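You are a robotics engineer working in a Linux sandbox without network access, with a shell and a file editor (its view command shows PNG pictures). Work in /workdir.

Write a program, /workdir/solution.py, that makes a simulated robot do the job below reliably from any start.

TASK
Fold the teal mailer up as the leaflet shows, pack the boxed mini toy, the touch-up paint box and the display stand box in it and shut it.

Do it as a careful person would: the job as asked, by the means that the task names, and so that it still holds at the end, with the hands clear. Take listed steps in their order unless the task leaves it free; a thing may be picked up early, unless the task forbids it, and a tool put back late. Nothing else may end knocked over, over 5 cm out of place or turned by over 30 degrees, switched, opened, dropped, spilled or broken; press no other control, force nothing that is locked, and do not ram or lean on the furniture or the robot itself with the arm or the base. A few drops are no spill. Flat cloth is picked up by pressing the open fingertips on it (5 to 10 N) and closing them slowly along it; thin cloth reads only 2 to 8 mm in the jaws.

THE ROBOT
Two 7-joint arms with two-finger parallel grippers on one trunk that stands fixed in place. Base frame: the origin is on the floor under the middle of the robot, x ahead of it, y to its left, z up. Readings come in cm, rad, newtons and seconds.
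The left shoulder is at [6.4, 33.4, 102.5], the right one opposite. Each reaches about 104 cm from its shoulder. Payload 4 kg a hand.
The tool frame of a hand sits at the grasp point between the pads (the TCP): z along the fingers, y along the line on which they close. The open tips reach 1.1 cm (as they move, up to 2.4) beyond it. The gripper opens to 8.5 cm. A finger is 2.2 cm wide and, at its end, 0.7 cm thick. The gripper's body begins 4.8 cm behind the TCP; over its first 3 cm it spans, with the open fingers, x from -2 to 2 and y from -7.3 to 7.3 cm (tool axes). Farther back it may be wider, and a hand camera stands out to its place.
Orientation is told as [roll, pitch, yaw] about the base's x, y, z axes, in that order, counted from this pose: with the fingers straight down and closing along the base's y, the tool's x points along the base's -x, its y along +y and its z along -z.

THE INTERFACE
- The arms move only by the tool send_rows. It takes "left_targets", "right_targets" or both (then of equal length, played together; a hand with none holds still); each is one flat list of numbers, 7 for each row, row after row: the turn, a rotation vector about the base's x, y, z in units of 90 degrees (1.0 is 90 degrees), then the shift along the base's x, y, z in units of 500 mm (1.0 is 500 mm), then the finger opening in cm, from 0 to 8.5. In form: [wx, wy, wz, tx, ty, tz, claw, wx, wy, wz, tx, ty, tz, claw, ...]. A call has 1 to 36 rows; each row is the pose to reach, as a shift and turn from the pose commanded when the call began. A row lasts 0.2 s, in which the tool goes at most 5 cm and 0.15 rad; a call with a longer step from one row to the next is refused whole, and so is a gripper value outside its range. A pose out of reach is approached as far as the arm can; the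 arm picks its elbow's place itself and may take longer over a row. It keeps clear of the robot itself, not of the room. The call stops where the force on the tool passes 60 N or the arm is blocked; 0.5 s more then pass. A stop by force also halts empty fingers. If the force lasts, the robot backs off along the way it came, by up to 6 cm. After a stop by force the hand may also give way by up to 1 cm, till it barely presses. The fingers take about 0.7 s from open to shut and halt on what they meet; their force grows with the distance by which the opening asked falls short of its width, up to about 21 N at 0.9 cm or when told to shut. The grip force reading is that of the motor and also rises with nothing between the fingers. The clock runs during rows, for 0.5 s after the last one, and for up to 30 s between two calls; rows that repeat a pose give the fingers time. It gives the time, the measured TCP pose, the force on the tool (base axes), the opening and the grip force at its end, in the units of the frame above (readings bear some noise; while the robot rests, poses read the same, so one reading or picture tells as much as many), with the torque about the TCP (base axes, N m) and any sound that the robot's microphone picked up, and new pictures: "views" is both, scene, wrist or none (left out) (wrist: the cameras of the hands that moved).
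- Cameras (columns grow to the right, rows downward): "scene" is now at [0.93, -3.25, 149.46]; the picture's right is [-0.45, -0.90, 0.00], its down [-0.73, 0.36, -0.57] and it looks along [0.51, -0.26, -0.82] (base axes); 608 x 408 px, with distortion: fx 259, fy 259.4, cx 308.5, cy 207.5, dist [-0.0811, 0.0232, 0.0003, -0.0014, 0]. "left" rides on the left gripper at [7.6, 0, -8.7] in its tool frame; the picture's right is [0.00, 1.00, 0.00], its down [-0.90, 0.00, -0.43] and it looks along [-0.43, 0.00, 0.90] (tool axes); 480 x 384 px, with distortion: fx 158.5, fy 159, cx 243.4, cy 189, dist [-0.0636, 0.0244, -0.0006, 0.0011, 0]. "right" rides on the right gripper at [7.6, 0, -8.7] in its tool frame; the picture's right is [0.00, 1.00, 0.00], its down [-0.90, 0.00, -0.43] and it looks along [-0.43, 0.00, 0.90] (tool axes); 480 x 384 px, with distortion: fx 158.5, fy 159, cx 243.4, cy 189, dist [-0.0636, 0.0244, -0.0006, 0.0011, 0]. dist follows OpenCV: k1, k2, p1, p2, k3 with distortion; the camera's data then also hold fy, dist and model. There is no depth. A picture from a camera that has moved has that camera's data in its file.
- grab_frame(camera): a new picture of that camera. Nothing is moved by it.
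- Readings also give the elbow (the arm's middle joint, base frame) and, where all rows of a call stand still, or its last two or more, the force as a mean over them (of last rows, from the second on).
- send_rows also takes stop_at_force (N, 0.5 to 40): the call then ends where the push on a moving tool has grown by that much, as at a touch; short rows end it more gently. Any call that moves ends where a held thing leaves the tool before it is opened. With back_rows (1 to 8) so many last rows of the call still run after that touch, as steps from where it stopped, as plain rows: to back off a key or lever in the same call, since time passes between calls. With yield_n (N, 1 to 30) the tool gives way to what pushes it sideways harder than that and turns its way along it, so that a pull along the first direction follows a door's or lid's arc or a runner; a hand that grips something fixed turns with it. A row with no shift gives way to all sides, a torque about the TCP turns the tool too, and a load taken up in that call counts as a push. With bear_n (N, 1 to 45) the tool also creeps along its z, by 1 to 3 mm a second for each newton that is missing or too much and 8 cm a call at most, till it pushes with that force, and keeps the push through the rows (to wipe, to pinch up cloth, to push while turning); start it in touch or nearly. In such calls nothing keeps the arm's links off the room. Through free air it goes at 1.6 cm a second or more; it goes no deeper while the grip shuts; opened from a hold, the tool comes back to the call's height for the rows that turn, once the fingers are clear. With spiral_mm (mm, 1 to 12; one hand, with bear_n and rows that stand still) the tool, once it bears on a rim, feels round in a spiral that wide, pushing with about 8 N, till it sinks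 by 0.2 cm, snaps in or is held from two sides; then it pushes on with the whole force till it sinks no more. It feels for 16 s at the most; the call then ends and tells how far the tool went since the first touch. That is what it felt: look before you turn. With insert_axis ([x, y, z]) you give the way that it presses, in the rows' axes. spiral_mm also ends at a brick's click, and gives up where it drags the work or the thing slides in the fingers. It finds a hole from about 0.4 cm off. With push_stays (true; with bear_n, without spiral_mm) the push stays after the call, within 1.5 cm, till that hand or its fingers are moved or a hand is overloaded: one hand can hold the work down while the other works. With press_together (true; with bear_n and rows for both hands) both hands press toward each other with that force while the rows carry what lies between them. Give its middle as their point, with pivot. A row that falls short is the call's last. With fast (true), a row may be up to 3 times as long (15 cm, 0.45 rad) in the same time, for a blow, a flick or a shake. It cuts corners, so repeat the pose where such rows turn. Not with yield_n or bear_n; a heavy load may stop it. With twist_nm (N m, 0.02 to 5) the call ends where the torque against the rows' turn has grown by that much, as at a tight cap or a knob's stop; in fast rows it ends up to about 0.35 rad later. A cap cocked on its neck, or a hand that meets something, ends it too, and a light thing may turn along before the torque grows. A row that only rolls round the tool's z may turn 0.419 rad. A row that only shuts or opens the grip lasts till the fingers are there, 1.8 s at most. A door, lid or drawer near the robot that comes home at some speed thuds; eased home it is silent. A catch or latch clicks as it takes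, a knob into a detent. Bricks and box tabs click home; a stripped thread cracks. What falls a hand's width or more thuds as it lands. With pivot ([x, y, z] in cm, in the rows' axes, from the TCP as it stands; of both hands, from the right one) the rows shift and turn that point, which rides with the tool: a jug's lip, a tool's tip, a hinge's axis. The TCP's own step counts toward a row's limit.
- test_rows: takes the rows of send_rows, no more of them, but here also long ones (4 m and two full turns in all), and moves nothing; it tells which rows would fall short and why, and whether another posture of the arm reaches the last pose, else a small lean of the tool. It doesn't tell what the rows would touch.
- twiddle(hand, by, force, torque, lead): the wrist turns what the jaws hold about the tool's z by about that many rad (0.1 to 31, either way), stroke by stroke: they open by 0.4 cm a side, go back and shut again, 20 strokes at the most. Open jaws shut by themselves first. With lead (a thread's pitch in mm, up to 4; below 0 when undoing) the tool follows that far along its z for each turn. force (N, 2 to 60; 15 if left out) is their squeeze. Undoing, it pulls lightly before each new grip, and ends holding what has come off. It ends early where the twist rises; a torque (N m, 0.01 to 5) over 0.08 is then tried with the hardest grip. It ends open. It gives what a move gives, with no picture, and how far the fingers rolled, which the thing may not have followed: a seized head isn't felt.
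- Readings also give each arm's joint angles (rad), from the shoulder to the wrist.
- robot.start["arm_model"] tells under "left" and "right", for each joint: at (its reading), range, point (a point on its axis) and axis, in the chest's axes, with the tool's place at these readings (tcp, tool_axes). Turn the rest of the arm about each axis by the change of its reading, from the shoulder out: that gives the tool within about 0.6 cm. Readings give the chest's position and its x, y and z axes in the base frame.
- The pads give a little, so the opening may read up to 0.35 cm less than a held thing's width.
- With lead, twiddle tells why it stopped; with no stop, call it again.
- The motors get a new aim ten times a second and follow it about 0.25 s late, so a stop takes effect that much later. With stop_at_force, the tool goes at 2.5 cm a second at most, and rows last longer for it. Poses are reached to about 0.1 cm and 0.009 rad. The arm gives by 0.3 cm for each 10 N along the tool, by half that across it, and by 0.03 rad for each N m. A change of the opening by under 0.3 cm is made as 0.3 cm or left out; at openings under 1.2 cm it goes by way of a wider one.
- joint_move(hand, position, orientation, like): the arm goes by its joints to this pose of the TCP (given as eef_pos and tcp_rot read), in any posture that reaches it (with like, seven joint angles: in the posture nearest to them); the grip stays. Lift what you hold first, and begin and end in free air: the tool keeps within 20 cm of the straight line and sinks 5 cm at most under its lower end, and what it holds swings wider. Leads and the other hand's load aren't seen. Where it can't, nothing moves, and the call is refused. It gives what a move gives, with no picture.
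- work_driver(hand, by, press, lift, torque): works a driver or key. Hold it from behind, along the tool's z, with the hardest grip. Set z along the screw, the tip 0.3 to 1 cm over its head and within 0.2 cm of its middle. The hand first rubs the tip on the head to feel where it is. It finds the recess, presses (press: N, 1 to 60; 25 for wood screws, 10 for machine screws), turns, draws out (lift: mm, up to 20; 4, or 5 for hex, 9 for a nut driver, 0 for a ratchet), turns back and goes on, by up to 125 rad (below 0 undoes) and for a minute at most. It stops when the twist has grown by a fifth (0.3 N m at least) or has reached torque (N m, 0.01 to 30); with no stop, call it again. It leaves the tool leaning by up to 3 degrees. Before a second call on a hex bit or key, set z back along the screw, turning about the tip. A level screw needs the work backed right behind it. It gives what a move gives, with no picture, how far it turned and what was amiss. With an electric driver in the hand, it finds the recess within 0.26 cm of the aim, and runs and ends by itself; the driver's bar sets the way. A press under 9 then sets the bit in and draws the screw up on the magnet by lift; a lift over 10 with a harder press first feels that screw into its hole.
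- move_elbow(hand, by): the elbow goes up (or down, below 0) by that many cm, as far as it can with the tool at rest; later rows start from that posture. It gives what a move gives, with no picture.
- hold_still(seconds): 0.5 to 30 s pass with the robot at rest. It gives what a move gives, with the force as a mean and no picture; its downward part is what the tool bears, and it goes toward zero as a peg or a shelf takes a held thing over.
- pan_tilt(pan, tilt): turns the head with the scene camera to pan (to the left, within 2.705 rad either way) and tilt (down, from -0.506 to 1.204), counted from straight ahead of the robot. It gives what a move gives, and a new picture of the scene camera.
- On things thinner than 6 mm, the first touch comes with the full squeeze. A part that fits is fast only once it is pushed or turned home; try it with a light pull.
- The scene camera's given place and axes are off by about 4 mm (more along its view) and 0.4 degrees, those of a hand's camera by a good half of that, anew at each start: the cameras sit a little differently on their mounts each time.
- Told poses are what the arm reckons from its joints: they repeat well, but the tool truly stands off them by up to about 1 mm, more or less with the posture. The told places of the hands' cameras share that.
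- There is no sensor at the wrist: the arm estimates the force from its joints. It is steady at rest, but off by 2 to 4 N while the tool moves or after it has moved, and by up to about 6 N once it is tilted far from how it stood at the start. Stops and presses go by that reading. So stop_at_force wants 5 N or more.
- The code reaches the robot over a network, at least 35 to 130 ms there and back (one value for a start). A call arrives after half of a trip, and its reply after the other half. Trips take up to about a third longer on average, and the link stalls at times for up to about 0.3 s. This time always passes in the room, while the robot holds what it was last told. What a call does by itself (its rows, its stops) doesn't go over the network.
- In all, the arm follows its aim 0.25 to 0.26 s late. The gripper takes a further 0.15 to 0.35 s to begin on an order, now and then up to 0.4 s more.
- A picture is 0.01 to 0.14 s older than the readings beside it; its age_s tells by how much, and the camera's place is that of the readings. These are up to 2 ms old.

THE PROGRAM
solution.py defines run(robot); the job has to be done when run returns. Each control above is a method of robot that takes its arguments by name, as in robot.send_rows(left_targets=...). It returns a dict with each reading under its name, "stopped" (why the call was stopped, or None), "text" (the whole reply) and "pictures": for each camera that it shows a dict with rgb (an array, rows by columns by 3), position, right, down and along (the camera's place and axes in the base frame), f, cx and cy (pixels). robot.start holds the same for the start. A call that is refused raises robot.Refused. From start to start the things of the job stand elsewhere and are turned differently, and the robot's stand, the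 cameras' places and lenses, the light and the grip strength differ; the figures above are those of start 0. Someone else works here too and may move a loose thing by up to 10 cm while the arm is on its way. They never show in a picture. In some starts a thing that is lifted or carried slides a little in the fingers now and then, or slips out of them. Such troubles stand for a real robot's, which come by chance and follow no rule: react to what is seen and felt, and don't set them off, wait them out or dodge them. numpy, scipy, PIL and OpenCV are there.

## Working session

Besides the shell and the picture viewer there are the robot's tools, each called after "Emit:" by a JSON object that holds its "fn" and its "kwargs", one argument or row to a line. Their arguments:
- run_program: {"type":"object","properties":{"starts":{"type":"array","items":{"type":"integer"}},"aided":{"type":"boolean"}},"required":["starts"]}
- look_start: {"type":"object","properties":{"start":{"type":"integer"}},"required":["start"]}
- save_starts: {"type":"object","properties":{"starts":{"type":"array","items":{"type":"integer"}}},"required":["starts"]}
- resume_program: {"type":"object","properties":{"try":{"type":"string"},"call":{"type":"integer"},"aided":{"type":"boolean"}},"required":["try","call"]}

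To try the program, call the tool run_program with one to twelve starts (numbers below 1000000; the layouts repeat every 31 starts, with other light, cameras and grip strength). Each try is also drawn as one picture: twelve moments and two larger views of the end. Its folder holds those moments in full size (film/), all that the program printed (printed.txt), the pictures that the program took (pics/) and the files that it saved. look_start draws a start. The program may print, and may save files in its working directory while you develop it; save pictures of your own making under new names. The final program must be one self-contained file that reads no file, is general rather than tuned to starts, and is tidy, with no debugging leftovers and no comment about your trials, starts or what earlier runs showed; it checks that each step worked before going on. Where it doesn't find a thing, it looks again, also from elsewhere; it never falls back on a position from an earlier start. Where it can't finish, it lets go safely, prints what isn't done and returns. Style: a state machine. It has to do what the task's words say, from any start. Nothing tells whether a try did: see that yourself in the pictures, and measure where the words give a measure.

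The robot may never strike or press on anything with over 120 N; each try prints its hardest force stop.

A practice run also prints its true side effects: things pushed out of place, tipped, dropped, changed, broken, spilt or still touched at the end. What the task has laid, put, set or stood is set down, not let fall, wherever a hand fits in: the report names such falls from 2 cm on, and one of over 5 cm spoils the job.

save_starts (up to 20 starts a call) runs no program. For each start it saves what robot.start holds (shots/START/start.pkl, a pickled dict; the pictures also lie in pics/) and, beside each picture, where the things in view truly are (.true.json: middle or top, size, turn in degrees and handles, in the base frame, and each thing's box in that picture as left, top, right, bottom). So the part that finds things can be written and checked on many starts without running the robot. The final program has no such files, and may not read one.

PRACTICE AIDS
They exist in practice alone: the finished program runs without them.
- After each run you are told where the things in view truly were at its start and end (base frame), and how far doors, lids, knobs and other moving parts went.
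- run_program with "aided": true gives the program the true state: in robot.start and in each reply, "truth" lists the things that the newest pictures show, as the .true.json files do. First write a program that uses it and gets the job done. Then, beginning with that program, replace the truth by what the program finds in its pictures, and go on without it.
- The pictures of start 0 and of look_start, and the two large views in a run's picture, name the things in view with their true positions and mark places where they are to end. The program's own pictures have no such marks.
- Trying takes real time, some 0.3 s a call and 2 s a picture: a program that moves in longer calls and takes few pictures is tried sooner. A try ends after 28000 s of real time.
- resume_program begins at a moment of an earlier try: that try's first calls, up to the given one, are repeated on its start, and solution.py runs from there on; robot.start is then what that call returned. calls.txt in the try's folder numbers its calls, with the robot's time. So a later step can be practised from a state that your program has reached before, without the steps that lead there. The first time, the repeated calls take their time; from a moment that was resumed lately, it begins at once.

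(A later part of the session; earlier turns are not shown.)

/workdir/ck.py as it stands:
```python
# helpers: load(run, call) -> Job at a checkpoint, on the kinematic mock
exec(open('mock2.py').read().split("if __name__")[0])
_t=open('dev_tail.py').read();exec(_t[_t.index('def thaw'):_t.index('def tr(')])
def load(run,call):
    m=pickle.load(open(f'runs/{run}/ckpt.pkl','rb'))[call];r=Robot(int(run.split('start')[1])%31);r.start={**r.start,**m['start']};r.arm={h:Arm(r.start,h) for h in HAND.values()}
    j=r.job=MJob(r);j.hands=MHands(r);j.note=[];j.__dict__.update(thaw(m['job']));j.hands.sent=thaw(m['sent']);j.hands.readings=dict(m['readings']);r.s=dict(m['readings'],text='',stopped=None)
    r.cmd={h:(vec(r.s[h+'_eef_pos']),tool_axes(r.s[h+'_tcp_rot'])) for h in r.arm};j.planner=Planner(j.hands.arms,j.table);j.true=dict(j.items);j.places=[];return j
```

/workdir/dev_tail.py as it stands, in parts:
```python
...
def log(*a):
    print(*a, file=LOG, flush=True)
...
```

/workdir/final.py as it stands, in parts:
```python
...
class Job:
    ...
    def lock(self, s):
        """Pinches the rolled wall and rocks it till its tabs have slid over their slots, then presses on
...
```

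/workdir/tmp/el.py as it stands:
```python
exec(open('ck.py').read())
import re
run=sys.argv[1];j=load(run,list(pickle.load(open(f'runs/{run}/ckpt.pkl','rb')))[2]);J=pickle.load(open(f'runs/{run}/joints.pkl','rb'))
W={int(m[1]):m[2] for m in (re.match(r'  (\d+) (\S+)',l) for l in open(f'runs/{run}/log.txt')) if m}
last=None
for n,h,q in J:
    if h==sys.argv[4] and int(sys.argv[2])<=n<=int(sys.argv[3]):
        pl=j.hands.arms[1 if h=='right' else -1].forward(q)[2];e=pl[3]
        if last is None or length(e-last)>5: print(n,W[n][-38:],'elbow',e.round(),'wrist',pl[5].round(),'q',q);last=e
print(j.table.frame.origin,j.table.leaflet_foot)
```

```bash
cd /workdir && cat src/c_moves.py
```

```text
# ---------------------------------------------------------------- the moves, in the mailer's frame
# Folded card springs back by over a third, so each crease is bent well past square and held there.

# A finger's way round a crease, the seconds that it stays, and its way back.
Stroke = namedtuple('Stroke', 'side out seconds back')
# Fingertips that pin the card to the table, and how far they are sent into it.
Pin = namedtuple('Pin', 'side pose depth')

UPRIGHT_GRIP = aim(90, -90, 22)
LID_HINGE = vec(0, 6.275, 6.375)
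LID_LENGTH = 11.9


def edge_at(point, R, width=0, across=0, along=0):
    """The pose that puts an edge of the fingertips, so far off in the tool's x and y, at a point."""
    return Pose(vec(point) - R[:, 0] * across - R[:, 1] * along, R, width)


def lowest_edge_at(point, R, width=0):
    return edge_at(point, R, width, -1.1 * np.sign(R[2, 0]) * (abs(R[2, 0]) > 0.05))


def raised(pose, height):
    return pose._replace(p=pose.p + (0, 0, height))


def drawn_back(pose):
    """A pose from which the hand's camera sees, between the open fingers, what they are about to touch."""
    return pose._replace(p=pose.p - 4 * pose.R[:, 2] + (0, 0, 1.5))


def pin_for_drag(s, width):
    return Pin(s, lowest_edge_at((4 * s, 3, 0), aim(180, 0, 35, s), width), 0.6)


def pin_back_wall(s):
    return Pin(s, lowest_edge_at((4 * s, 10.2, 0), aim(90, 0, 35, s)), 1.8)


def pin_base(s):
    return Pin(s, lowest_edge_at((3.7 * s, 3.7, 0), aim(180, 0, 40, s)), 1.8)


def pin_side(s, x=19.2, toward=-40):
    return Pin(s, lowest_edge_at((x * s, 0, 0), aim(toward + 180, toward, 30, s), 6.5), 1.8)


def pin_by_ears(s):
    return pin_side(s, 17, 0)


def swing_stroke(s):
    """Gets under the overhanging front edge and swings the base up, which breaks the back crease."""
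    R = aim(90, -90, 25)

    def at(angle, radius=17):
        return edge_at((5 * s, 6.15 - radius * cos(angle), 0.13 + radius * sin(angle)), R, across=1.1)
    out = [edge_at((5 * s, -14, -2.8), R, across=1.1), at(-9.5, 17.6), at(-3, 17.4), at(5, 17.3)]
    return Stroke(s, out + [at(a) for a in (15, 30, 45, 60, 68)], 4, [at(a) for a in (60, 45, 30, 15)] + [at(15, 22)])


def front_stroke(s, start=0, most=150):
    """Gets under the overhanging front wall, or behind it if it is up already, and bends it over."""
    R = aim(90, -90, 25)

    def at(angle, radius=5):
        y, z = -6.15 - radius * cos(angle) - 0.13 * sin(angle), 0.13 + radius * sin(angle) - 0.13 * cos(angle)
        return edge_at((np.interp(angle, (20, 70), (5, 3.6)) * s, y, z), R, across=1.1)
    if start < 35:
        out = [edge_at((5 * s, -14, -2.8), R, across=1.1), at(-29, 5.9), at(-10, 5.3), at(5, 5.2), at(20, 5.1)]
    else:
        out = [at(start - 22, 8.5), at(start - 22)]
    out += [at(a) for a in (45, 70, 90, 115, 130, most) if a > start - 20]
    return Stroke(s, out, 7, [at(a) for a in (125, 105, 85, 65)] + [at(60, 9)])


def behind_wing(s, angle, radius=14):
    point = (11.7 * s, 6.15 + radius * cos(angle) + 0.9 * sin(angle), radius * sin(angle) - 0.2 * cos(angle))
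    return edge_at(point, aim(180, 0, 28, s), across=1.1)


def back_stroke(s, start, most=165):
    """Raises the back wall by the lid's wing, slides down onto the wall itself and bends it over."""
    def on_wall(angle, x, radius):
        point = (x * s, 6.85 + radius * cos(angle) + 0.13 * sin(angle), radius * sin(angle) - 0.13 * cos(angle))
        return edge_at(point, aim(180, 25, 25, s), across=-1.1)
    out = [behind_wing(s, start - 8, 17.5)] + [behind_wing(s, a) for a in np.linspace(start - 8, 118, 8)]
    out += [on_wall(128, 11, 13), on_wall(136, 7.5, 11), on_wall(142, 5, 8), on_wall(146, 4, 5.5), on_wall(most, 4, 5.5)]
    back = [on_wall(146, 4, 5.5), on_wall(138, 5, 8), on_wall(130, 7.5, 11), on_wall(122, 11, 13)]
    return Stroke(s, out, 7, back + [behind_wing(s, a) for a in (110, 95, 80, 70)] + [behind_wing(s, 70, 18)])


def nudge_stroke(s, start):
    """Sets the back wall square again after its ears have pushed it out."""
    out = [behind_wing(s, start - 10, 18), behind_wing(s, start - 10), behind_wing(s, 85), behind_wing(s, 94)]
    return Stroke(s, out, 2, [behind_wing(s, 72), behind_wing(s, 72, 18)])


def ear_stroke(s, wall, wall_angle=85):
    """Sweeps an ear round its crease. At the back the hand leans far, to keep clear of the lid and its wing."""
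    hinge, inward = 6.2 + 1.8 * cos(wall_angle), np.interp(wall_angle, (88, 96), (0, 4.5))

    def at(angle, radius=4.2):
        x, y = (9 + radius * cos(angle)) * s, hinge - radius * sin(angle)
        if wall == 'front':
            return Pose(vec(x, -y, 2.8), aim(180, 0, 5, s), 0)
        toward, lean, z = (np.interp(angle, (0, 45, 95), steps) for steps in (
            (-10, -35, -68), (55, 50 + inward, 43 + inward), (3.2, 3.6, 3.9)))
        return Pose(vec(x, y, z), aim(toward + 180, toward, lean, s), 0)
    out = [at(-38, 9), at(-60, 6.6), at(-30, 4.6), at(0, 4.4)] if wall == 'back' else [at(-46, 6.4), at(-27, 5.3), at(0, 4.7)]
    out += [at(20, 4.4)] + [at(a) for a in (45, 70, 95, 115, 133)]
    return Stroke(s, out, 5, [at(a) for a in (115, 95, 70, 45)] + [at(30, 7)])


def wing_stroke(s, start=0):
    def at(angle, radius=4.3):
        toward = np.interp(angle, (30, 60, 90, 115, 138), (0, -10, -25, -42, -60))
        return Pose(vec((8.2 + radius * cos(angle)) * s, 6.5 - radius * sin(angle), 11.3), aim(150, toward, 55, s), 0)
    behind = min(-32, start - 22)
    out = [at(behind + 7, 8.5), at(behind, 4.9)] + [at(a) for a in (-10, 15, 40, 65, 90, 105, 120, 135)]
    return Stroke(s, out, 5, [at(a) for a in (115, 95, 75, 55)] + [at(50, 8)])


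def on_front_wall(s, width=0, y=-6.25, lean=36):
    return Pose(vec(3.7 * s, y, 4.0), aim(180, 0, lean, s), width)


def tipped(s, angle, pivot):
    """The grip on the front wall, with the blank tipped about a line on that hand's side."""
    pose, R, line = on_front_wall(s), ry(angle * s), vec(pivot * s, 0, 0)
    return Pose(line + R @ (pose.p - line), R @ pose.R, 0)


def side_wall_paths(s):
    """A finger's ways to go under a side's strip, to lift it, to stand it up and to roll it inward."""
    def finger(x, z, width=0, outward=10, forward=22):
        return edge_at((x * s, 0, z), ry(outward * s) @ aim(90, -90, forward), width, along=-s * width / 2)

    def lifting(angle, outward, forward, radius=11.4):
        return finger(9.3 + radius * cos(angle) + 0.9 * sin(angle), radius * sin(angle) - 0.6 * cos(angle), 0, outward, forward)

    def rolling(angle):
        x = 9 + 4.8 * cos(angle) + (0.825 if angle < 180 else 0.125) * sin(angle)
        width = np.clip(9.5 - x + min(1.3, (270 - angle) / 40), 0.9, 6.6)
        return finger(x, 6.4 + 4.8 * sin(angle) - 0.15 * cos(angle), width)
    return ([finger(26, 2, 0, 40, 0), finger(21.3, 1.8, 0, 40, 0)],
            [lifting(15, 40, 0, 11.8), lifting(25, 40, 0, 11.6)],
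            [lifting(*a) for a in ((35, 40, 4), (45, 40, 8), (60, 33, 14), (75, 22, 19), (92, 10, 22))],
            [rolling(a) for a in range(105, 256, 15)] + [on_side_wall(s, 1.5)])


def on_side_wall(s, width, rock=0):
    return Pose(vec(8.98 * s, 0, 2), ry(rock * s) @ UPRIGHT_GRIP, width)


def over_side_wall(s, z):
    return lowest_edge_at((8.6 * s, 0, z), UPRIGHT_GRIP)


def on_side_top(s, z):
    """One fingertip on top of a side wall, clear of the lid."""
    R = aim(90, 0, 40, s)
    return edge_at((9.15 * s, -2, z), R, 3, along=1.5 * np.sign(R[2, 1]))


def on_lid(lid, distance):
    return LID_HINGE + distance * vec(0, -sin(lid), cos(lid))


def on_flap(lid, flap, distance):
    return on_lid(lid, LID_LENGTH) + distance * vec(0, -sin(lid + flap), cos(lid + flap))


def flap_grip(s, lid, flap, width=0, distance=2.6):
    return Pose(on_flap(lid, flap, distance) + (3.5 * s, 0, 0), rx(lid + flap) @ aim(180, 0, 30, s), width)


def flap_path(s, start=0):
    return [flap_grip(s, -flap / 12, flap) for flap in np.linspace(start, 92, 7)]


def tuck_paths(s, start=0):
    """One finger bends the flap in and the other brings the lid down, till the flap is behind the
    front wall; then the second finger alone presses the lid home."""
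    def both(lid, flap, lean=0, width=None, distance=3.2):
        front = on_flap(lid, flap, distance) + HALF_CARD * vec(0, cos(lid + flap), sin(lid + flap))
        across, normal = vec(0, cos(lean), sin(lean)), vec(0, cos(lid), sin(lid))
        width = width or ((LID_HINGE - front) @ normal + HALF_CARD) / (across @ normal)
        return Pose(front + across * width / 2 + (3 * s, 0, 0), rx(lean) @ aim(180, 0, 0, s), width)

    def level(y, lean, width):
        return Pose(vec(3 * s, y, 7.05) + width / 2 * vec(0, cos(lean), sin(lean)), rx(lean) @ aim(180, 0, 0, s), width)

    def rear(lid, distance):
        point = on_lid(lid, distance) + HALF_CARD * vec(0, cos(lid), sin(lid)) + (3 * s, 0, 0)
        return Pose(point - 4 * vec(0, cos(10), sin(10)), rx(10) @ aim(180, 0, 0, s), 8)
    bend = [both(start + lid, flap, 0, width, distance) for lid, flap, width, distance in (
        (-5, 20, 6, 7), (0, 32, 6, 4.2), (1, 52, 6, 4.3), (6, 62, 6, 4.3), (9, 80, 5.5, 4), (10, 100, 4.5, 3.6))]
    lower = [both(lid, 110) for lid in np.linspace(start + 14, 45, 4)] + [both(55, 110, 3), both(62, 110, 9)]
    enter = [both(67, 108, 13), both(71, 106, 16), level(-5.4, 9, 5.7), level(-5.7, 2, 6)]
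    return bend + lower, enter, [level(-8, 2, 8), rear(86, 7.7), rear(90, 8), rear(92, 8)]


def on_shut_lid(s, z):
    return Pose(vec(3 * s, -4, z), aim(180, 0, 0, s), 0)


def lid_stroke(s, start, flap):
    """Gets under the flap of a lid that is half shut and stands it up again."""
    def at(lid, x=6, below=1.2):
        point = on_flap(lid, flap, 3.3) - below * vec(0, cos(lid + flap), sin(lid + flap))
        return Pose(point + (x * s, 0, 0), aim(180, 0, 46, s), 0)
    first = min(start + 10, 66)
    out = [at(first, 12)] + [at(lid) for lid in np.linspace(first, -14, 8)]
    return Stroke(s, out, 4, [at(0), at(20, 6, 2), at(20, 13, 2)])


def in_mailer(x, z, width=0, y=0.1):
    return Pose(vec(x, y, z), UPRIGHT_GRIP, width)


def poses_of(*parts):
    """(side, pose) for all poses of strokes, pins and (side, poses) pairs."""
    poses = []
    for part in parts:
        if isinstance(part, Stroke):
            poses += [(part.side, pose) for pose in part.out + part.back]
        elif isinstance(part, Pin):
            poses.append((part.side, part.pose))
        else:
            poses += [(part[0], pose) for pose in part[1]]
    return poses


def front_work(s):
    return poses_of(swing_stroke(s), front_stroke(s), pin_back_wall(-s), pin_base(-s))


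def back_work(s):
    return poses_of(back_stroke(s, 25), nudge_stroke(s, 78), pin_side(-s))


def ear_work(s):
    return poses_of(ear_stroke(s, 'back'), ear_stroke(s, 'front'), pin_by_ears(-s))


def roll_work(s):
    return poses_of((s, sum(side_wall_paths(s), [])), (-s, [on_front_wall(-s)]))


def pack_work(s):
    return poses_of((s, [in_mailer(x, z, 4) for x, z in ((-2.5, 1), (2.5, 1), (0, 10))]))


def wing_work(s):
    return poses_of(wing_stroke(s), (-s, [on_front_wall(-s)]))


def flap_work(s):
    return poses_of((s, flap_path(s) + [flap_grip(s, 0, 0, 5, 8)]), (-s, [on_front_wall(-s)]))


def tuck_work(s):
    return poses_of((s, sum(tuck_paths(s), [])), (-s, [on_side_top(-s, 6)]))


def reopening_work(s):
    return poses_of(lid_stroke(s, 55, 55), (-s, [on_side_top(-s, 6)]))


# A work, the sides that it may be done from, and how far out the other side has to lie on the table for it.
Step = namedtuple('Step', 'work sides strip', defaults=(SIDES, 0))

BACK_STEP = Step(back_work, SIDES, 19.8)
EAR_STEP, ROLL_STEP = ({s: Step(work, (s,), 17.6) for s in SIDES} for work in (ear_work, roll_work))
WALL_STEPS = [BACK_STEP, EAR_STEP[1], EAR_STEP[-1], ROLL_STEP[-1], ROLL_STEP[1]]
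LID_STEPS = [Step(wing_work, (s,)) for s in SIDES] + [Step(flap_work), Step(tuck_work)]


def following(steps):
    """The steps to keep in mind when the mailer is moved for these."""
    return WALL_STEPS[WALL_STEPS.index(steps[-1]) + 1:][:1] if steps[-1] in WALL_STEPS[:-1] else LID_STEPS
```

```bash
cd /workdir; cat > tmp/lk.py <<'E'
import glob,re
for d in sorted(glob.glob('runs/05[78]_*')+glob.glob('runs/061_*')+glob.glob('runs/049_*')):
    o=[];cur=''
    for l in open(d+'/log.txt'):
        if 'side_walls>lock' in l:
            m=re.search(r'lock(>\w+)? ',l);F=re.findall(r'F\[(\S+) (\S+) (\S+)\]',l)
            c=l.count('click')
            k={'>wait':'W','>grip':'g',None:'.'}[m[1]]
            if k=='W': k='W%d'%max(float(f[2]) for f in F)
            cur+=k+'*'*c+('!' if 'limit' in l else '')
        elif cur: o.append(cur);cur=''
    print(d[5:],' | '.join(o))
E
python3 tmp/lk.py
```

```text
049_start10 ...**g..W21. | ...**g..W23.
049_start14 ..**g..W13. | ..**g..W26.
049_start15 ...**g..W26. | ...**g..W22.
049_start16 ...**g..W27. | ...**g..W23.
049_start17 ..**g..W12. | ..**.g..W24.
049_start18 ..**g..W18. | ..**g..W23.
049_start4 ..**g..W28. | ..**g..W24.
049_start6 ..**g..W16. | ..**.g..W28.
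049_start7 ...**g..W20. | ...**g..W26.
049_start9 ...**g..W12. | ...**g..W26.
057_start0 ..g..**W22. | ...**g..W23.
057_start11 
057_start12 ..**g..W18. | ..**.g..W23.
057_start13 ..**g..W23. | ..**g..W25.
057_start20 ..**g..W18. | ..**.g..W22.
057_start22 ..**g..W15. | ..**g..W20.
057_start23 ...**g..W23. | ...**g..W25.
057_start24 ...**g..W21. | ...**g..W22.
057_start25 ...**g..W25. | ...**g..W19.
057_start5 
058_start19 
058_start26 ...**g..W26. | ...**g..W28.
058_start27 ..g..**W23. | ...**g..W26.
058_start28 ...**g..W20. | ...**g..W20.
058_start29 ..**g..W23. | ..**g..W22.
058_start30 ...**g..W22. | ...**g..W22.
058_start36 ..**g..W28. | ...**g..W26.
058_start39 ..**g..W16. | ...g..**W20.
058_start42 ..g..**W22. | ..**g..W19.
058_start44 ..**g..W22. | ..**.g..W26.
061_start31 ..**g..W23. | ..**g..W28.
061_start32 ..**g..W21. | ...**g..W25.
061_start33 ..**g..W16. | ..**g..W21.
061_start34 ..**g..W30. | ..**.g..W22.
061_start35 ..**.g..W23. | ...g..**W17.
061_start45 ...**g..W26. | ...**g..W20.
061_start50 ..g..**W40. | ..**g..W14.
061_start52 ...**g..W2!. | ..g..W14....g..W25....g..W35.. | ..g..W15....g..! | ..g..W19....g..W27....g..W35.. | ..g..W19....g..! | ..g..W28....g..W24....g..! | ..g..W33....g..W45....g..W48..
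061_start54 ..**g..W19. | ..**g..W17.
061_start73 ...**g..W21. | ...**g..W25.
```

```bash
cd /workdir && sed -n 1,331p src/a_geom.py
```

```text
"""Fold the teal mailer as its leaflet shows, pack the three small boxes in it and shut it.

Lengths are in cm and angles in degrees. The mailer's frame has its origin on the table under the
middle of the base, x to the right and y toward the lid. A side is +1 (right) or -1 (left) and
names both a side of the mailer and the hand that works there.
"""
import re
from collections import Counter, namedtuple
from contextlib import suppress
from itertools import product

import cv2
import numpy as np
from scipy.optimize import least_squares, minimize
from scipy.spatial.transform import Rotation

TABLE_Z = 74.0
SIDES = (1, -1)
HAND = {1: 'right', -1: 'left'}
CAMERAS = ('scene', 'right', 'left')
ITEMS = {'boxed mini toy': (4.2, 7.5, 2.6),
         'touch-up paint box': (3.6, 7.0, 1.8),
         'display stand box': (3.6, 5.0, 1.6)}


class Trouble(Exception):
    """A step did not go as it should."""


# ---------------------------------------------------------------- geometry

def vec(*values):
    return np.array(values if len(values) > 1 else values[0], float)


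def cos(angle):
    return np.cos(np.radians(angle))


def sin(angle):
    return np.sin(np.radians(angle))


def wrap(angle):
    return (angle + 180) % 360 - 180


def bearing(v):
    return np.degrees(np.arctan2(v[1], v[0]))


def length(v):
    return np.linalg.norm(v, axis=-1)


def turn(axis, angle):
    """Rotation matrix about a unit axis."""
    x, y, z = axis
    k = np.array([[0, -z, y], [z, 0, -x], [-y, x, 0]])
    return np.eye(3) + sin(angle) * k + (1 - cos(angle)) * k @ k


def rx(angle):
    return turn((1, 0, 0), angle)


def ry(angle):
    return turn((0, 1, 0), angle)


def rz(angle):
    return turn((0, 0, 1), angle)


def rotvec(matrix):
    return Rotation.from_matrix(matrix).as_rotvec()


def box_corners(low, high):
    return vec(list(product(*zip(low, high))))


def box_distance(points, low, high):
    """Signed distance of points from an axis-parallel box."""
    gap = np.maximum(np.subtract(low, points), np.subtract(points, high))
    return length(np.maximum(gap, 0)) + np.minimum(gap.max(axis=-1), 0)


# A hand's pose: the point between its fingertips, its axes and its opening.
Pose = namedtuple('Pose', 'p R w')


class Frame:
    """A place and heading on the table top."""

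    def __init__(self, x, y, yaw):
        self.x, self.y, self.yaw = x, y, yaw
        self.origin = vec(x, y, TABLE_Z)
        self.R = rz(yaw)

    def to_base(self, points):
        return np.asarray(points, float) @ self.R.T + self.origin

    def from_base(self, points):
        return (np.asarray(points, float) - self.origin) @ self.R

    def place(self, pose):
        return Pose(self.to_base(pose.p), self.R @ pose.R, pose.w)

    def local(self, pose):
        return Pose(self.from_base(pose.p), self.R.T @ pose.R, pose.w)

    def moved(self, dx, dy, dyaw=0):
        return Frame(*self.to_base((dx, dy, 0))[:2], self.yaw + dyaw)

    def toward(self, other, share):
        x, y, _ = self.origin + share * (other.origin - self.origin)
        return Frame(x, y, self.yaw + share * wrap(other.yaw - self.yaw))

    def apart(self, other, radius=10):
        """How far a point at this radius goes from one frame to the other, at most."""
        return length(self.origin - other.origin) + radius * np.radians(abs(wrap(self.yaw - other.yaw)))


# ---------------------------------------------------------------- the mailer

def rectangle(x0, x1, y0, y1):
    return [(x0, y0), (x1, y0), (x1, y1), (x0, y1)]


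def cut_blank():
    """For each panel: its parent, a point of its crease, the way it points from there, its outline."""
    flap = [(7.7, 24.3), (7.7, 28.5), (7.2, 29.5), (6.2, 29.9)]
    wing = [(8.2, 12.5), (9.9, 13.1), (11.5, 14.4), (12.8, 16.1), (13.6, 17.9), (13.6, 21.6), (8.2, 23.5)]
    ear = [(9, 6.45), (14.7, 6.45), (14.7, 10.75), (12, 12.25), (9, 12.25)]
    panels = {'base': (None, None, None, rectangle(-9.3, 9.3, -6.15, 6.15)),
              'front': ('base', (0, -6.15), (0, -1), rectangle(-9, 9, -12.4, -6.15)),
              'back': ('base', (0, 6.15), (0, 1), rectangle(-9, 9, 6.15, 12.4)),
              'lid': ('back', (0, 12.4), (0, 1), rectangle(-8.2, 8.2, 12.4, 24.3)),
              'flap': ('lid', (0, 24.3), (0, 1), flap + [(-x, y) for x, y in flap[::-1]])}
    for s in SIDES:
        for name, parent, x, outline in (
                ('front ear', 'front', 9, [(x, -y) for x, y in ear]),
                ('back ear', 'back', 9, ear),
                ('outer', 'base', 9.3, rectangle(9.3, 15.65, -6.15, 6.15)),
                ('top', ('outer', s), 15.65, rectangle(15.65, 16.3, -5.9, 5.9)),
                ('inner', ('top', s), 16.3, [(16.3, -5.8), (22.52, -5.6), (22.52, 5.6), (16.3, 5.8)]),
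                ('wing', 'lid', 8.2, wing)):
            panels[name, s] = (parent, (s * x, 0), (s, 0), vec(outline) * (s, 1))
    return {name: (*panel[:3], np.c_[panel[3], np.full(len(panel[3]), HALF_CARD)])
            for name, panel in panels.items()}


HALF_CARD = 0.125
PANELS = cut_blank()


def fold(angles):
    """The outlines of all panels, in the mailer's frame, with the creases at these angles.
    With 'rocked', the blank lies on its back wall and lid, and its base stands off the table."""
    rock, back = rx(-angles.get('back', 0) * angles.get('rocked', 0)), vec(0, 6.15, HALF_CARD)
    placed, outlines = {None: (rock, back - rock @ back)}, {}
    for name, (parent, hinge, way, outline) in PANELS.items():
        R, t = placed[parent]
        if angles.get(name):
            point, bend = vec(*hinge, HALF_CARD), turn((way[1], -way[0], 0), angles[name])
            R, t = R @ bend, t + R @ (point - bend @ point)
        placed[name] = R, t
        outlines[name] = outline @ R.T + t
    return outlines


def cover(outline, step=1.0):
    """Points all over a convex outline."""
    middle, points = outline.mean(axis=0), []
    rings = int(length(outline - middle).max() / step / 1.5) + 1
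    for ring in np.arange(1, rings + 1) / rings:
        corners = middle + ring * (outline - middle)
        for a, b in zip(corners, np.roll(corners, -1, axis=0)):
            points.append(np.linspace(a, b, int(length(b - a) / step) + 1, endpoint=False))
    return np.vstack(points + [middle])


def item_corners(size):
    return box_corners((-size[0] / 2, -size[1] / 2, 0), (size[0] / 2, size[1] / 2, size[2]))


# ---------------------------------------------------------------- the robot's body

READING_AXES = np.diag([-1.0, 1.0, -1.0])
FINGERS_DOWN = np.diag([1.0, -1.0, -1.0])
WRIST_BEHIND_TCP = 31.0
REACH = (25.5, 72.5)
EASY_POSTURE = vec(-0.5, 0.6, -0.7, 1.8, -0.3, 0.9, 1.0)


def tip_length(width):
    """How far the fingertips stand out beyond the TCP."""
    return np.sqrt(5.715 ** 2 - (min(width, 8.5) / 2 - 0.51) ** 2) - 3.215


def tool_axes(roll_pitch_yaw):
    return Rotation.from_euler('xyz', roll_pitch_yaw).as_matrix() @ READING_AXES


def aim(camera, toward=0, lean=0, side=1):
    """Fingers down with the camera on that bearing, then the wrist leant over toward a bearing.
    For side -1 it is the mirror image."""
    if side < 0:
        camera, toward = 180 - camera, 180 - toward
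    return turn((-sin(toward), cos(toward), 0), lean) @ rz(camera) @ FINGERS_DOWN


def unaim(R):
    """The camera's bearing and the lean, as a level vector, of a hand's axes."""
    toward, lean = bearing(-R[:, 2]), np.degrees(np.arccos(np.clip(-R[2, 2], -1, 1)))
    return bearing(turn((-sin(toward), cos(toward), 0), -lean) @ R[:, 0]), lean * vec(cos(toward), sin(toward))


def wrist_of(pose):
    return pose.p - pose.R[:, 2] * (WRIST_BEHIND_TCP + tip_length(pose.w))


def hand_boxes(width):
    """Boxes around the parts of a hand, in tool axes from the fingertips: (lows, highs)."""
    half, parts = width / 2, []
    for x, y0, y1, u0, u1 in ((1.1, half, half + 0.7, 0, 0.7), (1.1, half, half + 1.3, 0.7, 4),
                              (2, half, min(7.3, half + 3.3), 4, 5.6),
                              (2, 0.6 * half, np.clip(half + 3.3, 4.9, 7.3), 5.6, 7.2)):
        parts += [(-x, x, y0, y1, u0, u1), (-x, x, -y1, -y0, u0, u1)]
    knuckle = 6.3 + min(1, half / 3)
    parts += [(-2, 2, -knuckle, knuckle, 7.2, 11), (-3.75, 3.75, -4.2, 4.2, 9, 15), (-6, -3, -2.5, 2.5, 10, 15),
              (3, 9.5, -2.3, 2.3, 10, 14), (0, 8, -4.5, 4.5, 15, 19.5), (-4.5, 4.5, -4.5, 4.5, 15, 35)]
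    x0, x1, y0, y1, u0, u1 = vec(parts).T
    return np.c_[x0, y0, -u1], np.c_[x1, y1, -u0]


BOX_GRID = vec(list(product((0, 0.5, 1), (0, 0.5, 1), (0, 0.25, 0.5, 0.75, 1))))


def hand_points(pose):
    """Points on each box of a hand: boxes by points by 3."""
    low, high = hand_boxes(pose.w)
    return (low[:, None] + BOX_GRID * (high - low)[:, None]) @ pose.R.T + pose.p


def hand_gap(pose, points):
    local = (points - pose.p) @ pose.R
    local = local[length(local + (0, 0, 15)) < 28]
    return box_distance(local[:, None], *hand_boxes(pose.w)).min() if len(local) else 20.0


def load_gap(pose, points):
    """How far points are from an item in the fingers, however it is turned."""
    offset = points - pose.p
    return np.maximum(length(offset[:, :2]) - 4.3, np.abs(offset[:, 2]) - 1.5).min()


class Arm:
    """Kinematics of one arm, in the base frame."""

    def __init__(self, start, hand):
        model, chest = start['arm_model'][hand], vec(start['chest position'])
        self.zero = vec(model['at'])
        self.low, self.high = vec(model['range']).T
        self.points = vec(model['point']) + chest
        self.axes = vec(model['axis']) / length(vec(model['axis']))[:, None]
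        self.tcp = vec(model['tcp']) + chest
        self.R = tool_axes(start[hand + '_tcp_rot'])
        self.shoulder = self.points[1]

    def forward(self, joints):
        """The TCP, the tool's axes, and each joint's place and axis."""
        R, t, places, axes = np.eye(3), np.zeros(3), [], []
        for point, axis, angle in zip(self.points, self.axes, np.degrees(joints - self.zero)):
            places.append(R @ point + t)
            axes.append(R @ axis)
            step = turn(axis, angle)
            R, t = R @ step, t + R @ (point - step @ point)
        return R @ self.tcp + t, R @ self.R, vec(places), vec(axes)

    def inverse(self, pose, joints, like=EASY_POSTURE):
        """Joint angles for a pose, going on from the given ones, and the error that is left."""
        goal, joints = pose.p - pose.R[:, 2] * tip_length(pose.w), vec(joints)
        for attempt in range(25):
            tcp, R, places, axes = self.forward(joints)
            error = np.r_[(goal - tcp) / 30, rotvec(pose.R @ R.T)]
            if attempt and np.abs(error).max() < 2e-3:
                break
            jacobian = np.vstack([np.cross(axes, tcp - places).T / 30, axes.T])
            ease = 0.1 * (like - joints) * (0, 0, 1, 0, 0.5, 0, 0.2) * (attempt < 3)
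            step = ease + jacobian.T @ np.linalg.solve(jacobian @ jacobian.T + 2e-3 * np.eye(6), error - jacobian @ ease)
            joints += step / max(1, np.abs(step).max() / 0.4)
            joints[1::2] = np.clip(joints[1::2], self.low[1::2], self.high[1::2])
        return joints, np.abs(error).max()

    def best_posture(self, poses, table):
        """Joint angles for the first pose from which the arm can follow all poses with the most to spare."""
        options = []
        for swivel in (0, -0.4, -0.8, -1.2):
            track = [EASY_POSTURE]
            for pose in poses[:1] * 8 + poses:
                track.append(self.inverse(pose, track[-1], np.r_[0, 0, swivel, track[-1][3:]])[0])
            elbow_room = min(table.gap(self.forward(joints)[2][3]) for joints in track[9:]) - 12
            for flip in (0, 1):
                path = vec(track[9:]) * (1, 1, 1, 1, 1, 1 - 2 * flip, 1) + flip * np.pi * vec(0, 0, 0, 0, 1, 0, 1)
                path -= 2 * np.pi * np.round((path.max(axis=0) + path.min(axis=0)) / (4 * np.pi))
                spare = np.delete(self.high - np.abs(path), 3, axis=1).min()
                options.append((min(spare, np.abs(path[:, 5]).min() + 0.3, elbow_room / 10) + 0.1 * swivel, path[0]))
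        return max(options, key=lambda option: option[0])[1]

    def links(self, joints, count=10):
        """Points along the upper arm and the forearm."""
        places = self.forward(vec(joints))[2]
        return np.vstack([np.linspace(places[1], places[3], count), np.linspace(places[3], places[5], count)])

    def forearm_gap(self, pose, points):
        """About how far points are from the forearm, with the elbow up."""
        wrist = wrist_of(pose)
        span, (upper, lower) = length(wrist - self.shoulder), length(np.diff(self.points[1::2], axis=0))
        along = (wrist - self.shoulder) / span
        up = vec(0, 0, 1) - along * along[2]
        foot = (span ** 2 + upper ** 2 - lower ** 2) / (2 * span)
        elbow = self.shoulder + foot * along + 0.8 * np.sqrt(max(0, upper ** 2 - foot ** 2)) * up / length(up)
        share = np.clip((points - wrist) @ (elbow - wrist) / length(elbow - wrist) ** 2, 0, 1)
        return length(points - wrist - share[:, None] * (elbow - wrist)).min() - 6

    def margin(self, wrists):
        """How far these places of the wrist lie inside the arm's reach."""
        distance = length(wrists - self.shoulder)
        return np.minimum(distance - REACH[0], REACH[1] - distance)
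```

```bash
cd /workdir && python3 tmp/el.py 061_start50 505 523 left 2>&1 | tail -20; cat tmp/q.py | head -20; grep -h "^??\|ELBOW" runs/061_*/log.txt | cut -c1-200 | head -20; sed -n 1,200p mock2.py | head -90
```

```text
505 wings>look>stand_by>travel>follow elbow [ 11.  48. 142.] wrist [ 22.  63. 117.] q [-1.2  0.4 -0.2  2.1 -0.5  1.1  2.4]
516 flap>get_ready>travel>follow elbow [ 17.  51. 139.] wrist [ 37.  68. 122.] q [-1.   0.5 -0.2  1.6 -0.5  1.2  2.1]
517 flap>get_ready>travel>follow elbow [ 18.  46. 141.] wrist [ 43.  56. 126.] q [-0.8  0.4 -0.3  1.7 -0.4  1.2  2. ]
518 flap>get_ready>travel>follow elbow [ 26.  44. 138.] wrist [ 56.  44. 129.] q [-0.5  0.6 -0.5  1.3 -0.2  1.5  2.1]
522 flap elbow [  6.  74. 111.] wrist [ 30.  56. 102.] q [-1.6  1.4 -1.3  2.2 -0.1  0.3  3.1]
[23.4 15.3 74. ] 48.575512695220354
import re,glob,collections
C=collections.defaultdict(list)
for f in glob.glob('runs/05[78]_*/log.txt')+glob.glob('runs/049_*/log.txt'):
    for l in open(f):
        m=re.match(r'  \d+ (\S+) ([lr])\d+ p.*? Q\[([^]]*)\]',l)
        if m and 'wait' not in m[1] and 'start19' not in f:
            q=[float(x) for x in m[3].split()];k=[i+1 for i in(0,2,4,6) if abs(q[i])>=3.0]
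            if k: C[m[1][:40],m[2],tuple(k)].append(f.split('start')[1].split('/')[0])
for k,v in sorted(C.items()): print(k,sorted(set(v)))
  238 ears>stroke>get_ready>travel>follow l7 p[-17.1 11.2 7.0] F[3 1 -2] w0.00 ELBOW12
??  199 ears>stroke>get_ready>can_follow right hand would fall short: row 16, 17, 18, 19, 20, 21, 22 (row 16: the arm would meet the robot's body; short by 0.4 cm and 0.052 rad; another posture of the
  522 flap l19 p[-3.3 5.2 19.2] F[2 0 1] w0.31 ELBOW4 Q[-1.6 1.4 -1.3 2.2 -0.1 0.3 3.1] stopped in row 18 (left hand): the arm was blocked; the commanded pose is now the measured one
  527 recover>look>stand_by>travel>make_way>follow l4 p[-3.1 5.2 19.4] F[1 3 1] w0.31 ELBOW4 Q[-1.6 1.4 -1.3 2.2 -0.1 0.3 3.1] stopped in row 3 (left hand): the arm was blocked (upper arm on something
  528 recover>look>stand_by>travel>make_way>unwind r0 p[14.6 16.4 17.1] F[1 0 -0] w0.00 l0 p[-2.0 4.7 18.8] F[2 1 8] w0.35 ELBOW5 Q[-1.6 1.4 -1.3 2.3 0.0 0.3 3.0] stopped (left hand): the arm was bloc
  189 ears>stroke>get_ready>travel>follow l4 p[-16.1 11.9 3.5] F[1 3 -0] w0.00 ELBOW12
# offline kinematic run of the job with ideal vision/physics:  python3 mock2.py 0 1 2 ...
import sys,pickle,json,time,glob,numpy as np
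np.set_printoptions(suppress=True,linewidth=200,precision=1)
for f in sorted(glob.glob('src/[a-f]_*.py')): exec(compile(open(f).read(),f,'exec'))
def start(n):
    st=pickle.load(open(f'shots/{n}/start.pkl','rb'));T={}
    for c in['scene','left','right']:
        for t in json.load(open(f'shots/{n}/pics/000_{c}.true.json'))['things']: T[t['name']]=t
    return st,T
quiet=print
class Robot:
    class Refused(Exception): pass
    def __init__(s,n):
        s.start,s.T=start(n);s.s=dict(s.start,text='');s.arm={h:Arm(s.start,h) for h in HAND.values()};s.n=0;s.rows=0;s.warn={}
        s.cmd={h:(vec(s.start[h+'_eef_pos']),tool_axes(s.start[h+'_tcp_rot'])) for h in s.arm}
    def hand(s,h):
        p,R=s.cmd[h];w=min(8.5,s.s[h+'_gripper_width']);return Pose(p+R[:,2]*tip_length(w),R,w)
    def tell(s,kind,val):
        import traceback
        who='>'.join(x.name for x in traceback.extract_stack()[:-2] if x.name not in('run','<module>','go','move','main','grip') and x.filename!='mockjob.py')[:60]
        k=(who,kind);s.warn[k]=min(s.warn.get(k,99),val)
    def send_rows(s,**k):
        s.n+=1;c0=dict(s.cmd);rows={h:vec(k[h+'_targets']).reshape(-1,7) for h in s.arm if h+'_targets' in k}
        import traceback
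        free=any(x.name in('travel','make_way') for x in traceback.extract_stack());job=s.job
        sc=job.scenery(getattr(job,'picking',None)) if free and job.frame else None
        for h,r in rows.items():
            d=np.diff(np.vstack([np.zeros(7),r]),axis=0)
            if length(d[:,3:6]).max()*50>5: s.tell('STEP',0)
        for i in range(len(next(iter(rows.values())))):
            s.rows+=1
            for h,r in rows.items():
                p,R=c0[h];x=r[i];s.cmd[h]=p+x[3:6]*50,Rotation.from_rotvec(x[:3]*np.pi/2).as_matrix()@R;s.s[h+'_gripper_width']=x[6]
                q,e=s.arm[h].inverse(s.hand(h),s.s[h+'_joint angles']);s.s[h+'_joint angles']=q
                s.s[h+'_elbow']=s.arm[h].forward(q)[2][3];s.s[h+'_eef_pos']=s.cmd[h][0];s.s[h+'_tcp_rot']=Rotation.from_matrix(s.cmd[h][1]@READING_AXES).as_euler('xyz')
                if e>6e-3: s.tell(h[0]+' ik',-e*30)
                for j in(0,2,4,6):
                    if abs(q[j])>3.03: s.tell(h[0]+f' j{j+1}',3.05-abs(q[j]))
                if job.table:
                    g=job.table.gap(hand_points(s.hand(h))).min()
                    if g<.5: s.tell(h[0]+' leaflet',g)
                    g=job.table.gap(s.arm[h].links(q)).min()-5.5
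                    if g<.5: s.tell(h[0]+' arm-leaflet',g)
                if job.frame:
                    if i==0: card=job.card()
                    g=length(s.arm[h].links(q,14)[:,None]-card[card[:,2]>85]).min(initial=99)-5.5
                    if g<.5: s.tell(h[0]+' arm-card',g)
                if sc is not None:
                    g=hand_gap(s.hand(h),sc)
                    if g<.15: s.tell(h[0]+' scenery',g)
            l,r=s.hand('left'),s.hand('right');a,b=(s.arm[h].links(s.s[h+'_joint angles']) for h in('left','right'))
            g=min(hand_gap(l,hand_points(r).reshape(-1,3)),hand_gap(l,b)-5.5,hand_gap(r,a)-5.5,length(a[:,None]-b).min()-11)
            if g<1: s.tell('hands',g)
        return dict(s.s)
    def test_rows(s,**k):
        (h,r),=k.items();h=h[:-8];r=vec(r).reshape(-1,7);assert len(r)<=36;q=s.s[h+'_joint angles'];p,R=s.cmd[h];bad=0
        for x in r:
            Rr=Rotation.from_rotvec(x[:3]*np.pi/2).as_matrix()@R;q,e=s.arm[h].inverse(Pose(p+x[3:6]*50+Rr[:,2]*tip_length(x[6]),Rr,x[6]),q);bad|=np.abs(q).max()>3.08
        if bad: s.job.note.append('R'+h[0]+':'+s.job.state)
        return {'text':'fall short'*int(bad)}
    def __getattr__(s,n): return lambda **k: dict(s.s)
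class MHands(Hands):
    def unwind(s,side,pose,like=EASY_POSTURE):
        h=HAND[side];s.robot.job.note.append('U'+h[0]+(str(like) if like is not EASY_POSTURE else ''));s.readings[h+'_joint angles']=s.robot.s[h+'_joint angles']=s.arms[side].inverse(s.robot.hand(h),s.arms[side].inverse(s.robot.hand(h),like,like)[0],like)[0]
    def force(s,side): return vec(0,0,20)
    def grip(s,side,w):
        Hands.grip(s,side,w);return w+.9 if w>1 else .3+.4*(s.sent[side].p[2]<76.5)
    def read(s,side,name):
        return 2 if name=='gripper_force' else Hands.read(s,side,name)
    def clasp(s,side,w):
        s.grip(side,w-.1);return True
exec(compile(open('mockjob.py').read(),'mockjob.py','exec'))
def main(n):
    r=Robot(n);j=r.job=MJob(r);j.hands=MHands(r);t0=time.time();j.note=[]
    j.run();print(n,f'calls {r.n} rows {r.rows} cpu {time.time()-t0:.0f}s',*j.note)
    for kind in sorted({k[1] for k in r.warn}):
        w=sorted((v,k[0]) for k,v in r.warn.items() if k[1]==kind);print('     ',kind,'; '.join('%s %.1f'%(b,a) for a,b in w[:2]),f'+{len(w)-2}'*(len(w)>2))
    return j
if __name__=='__main__':
    for n in sys.argv[1:]: main(int(n))
```

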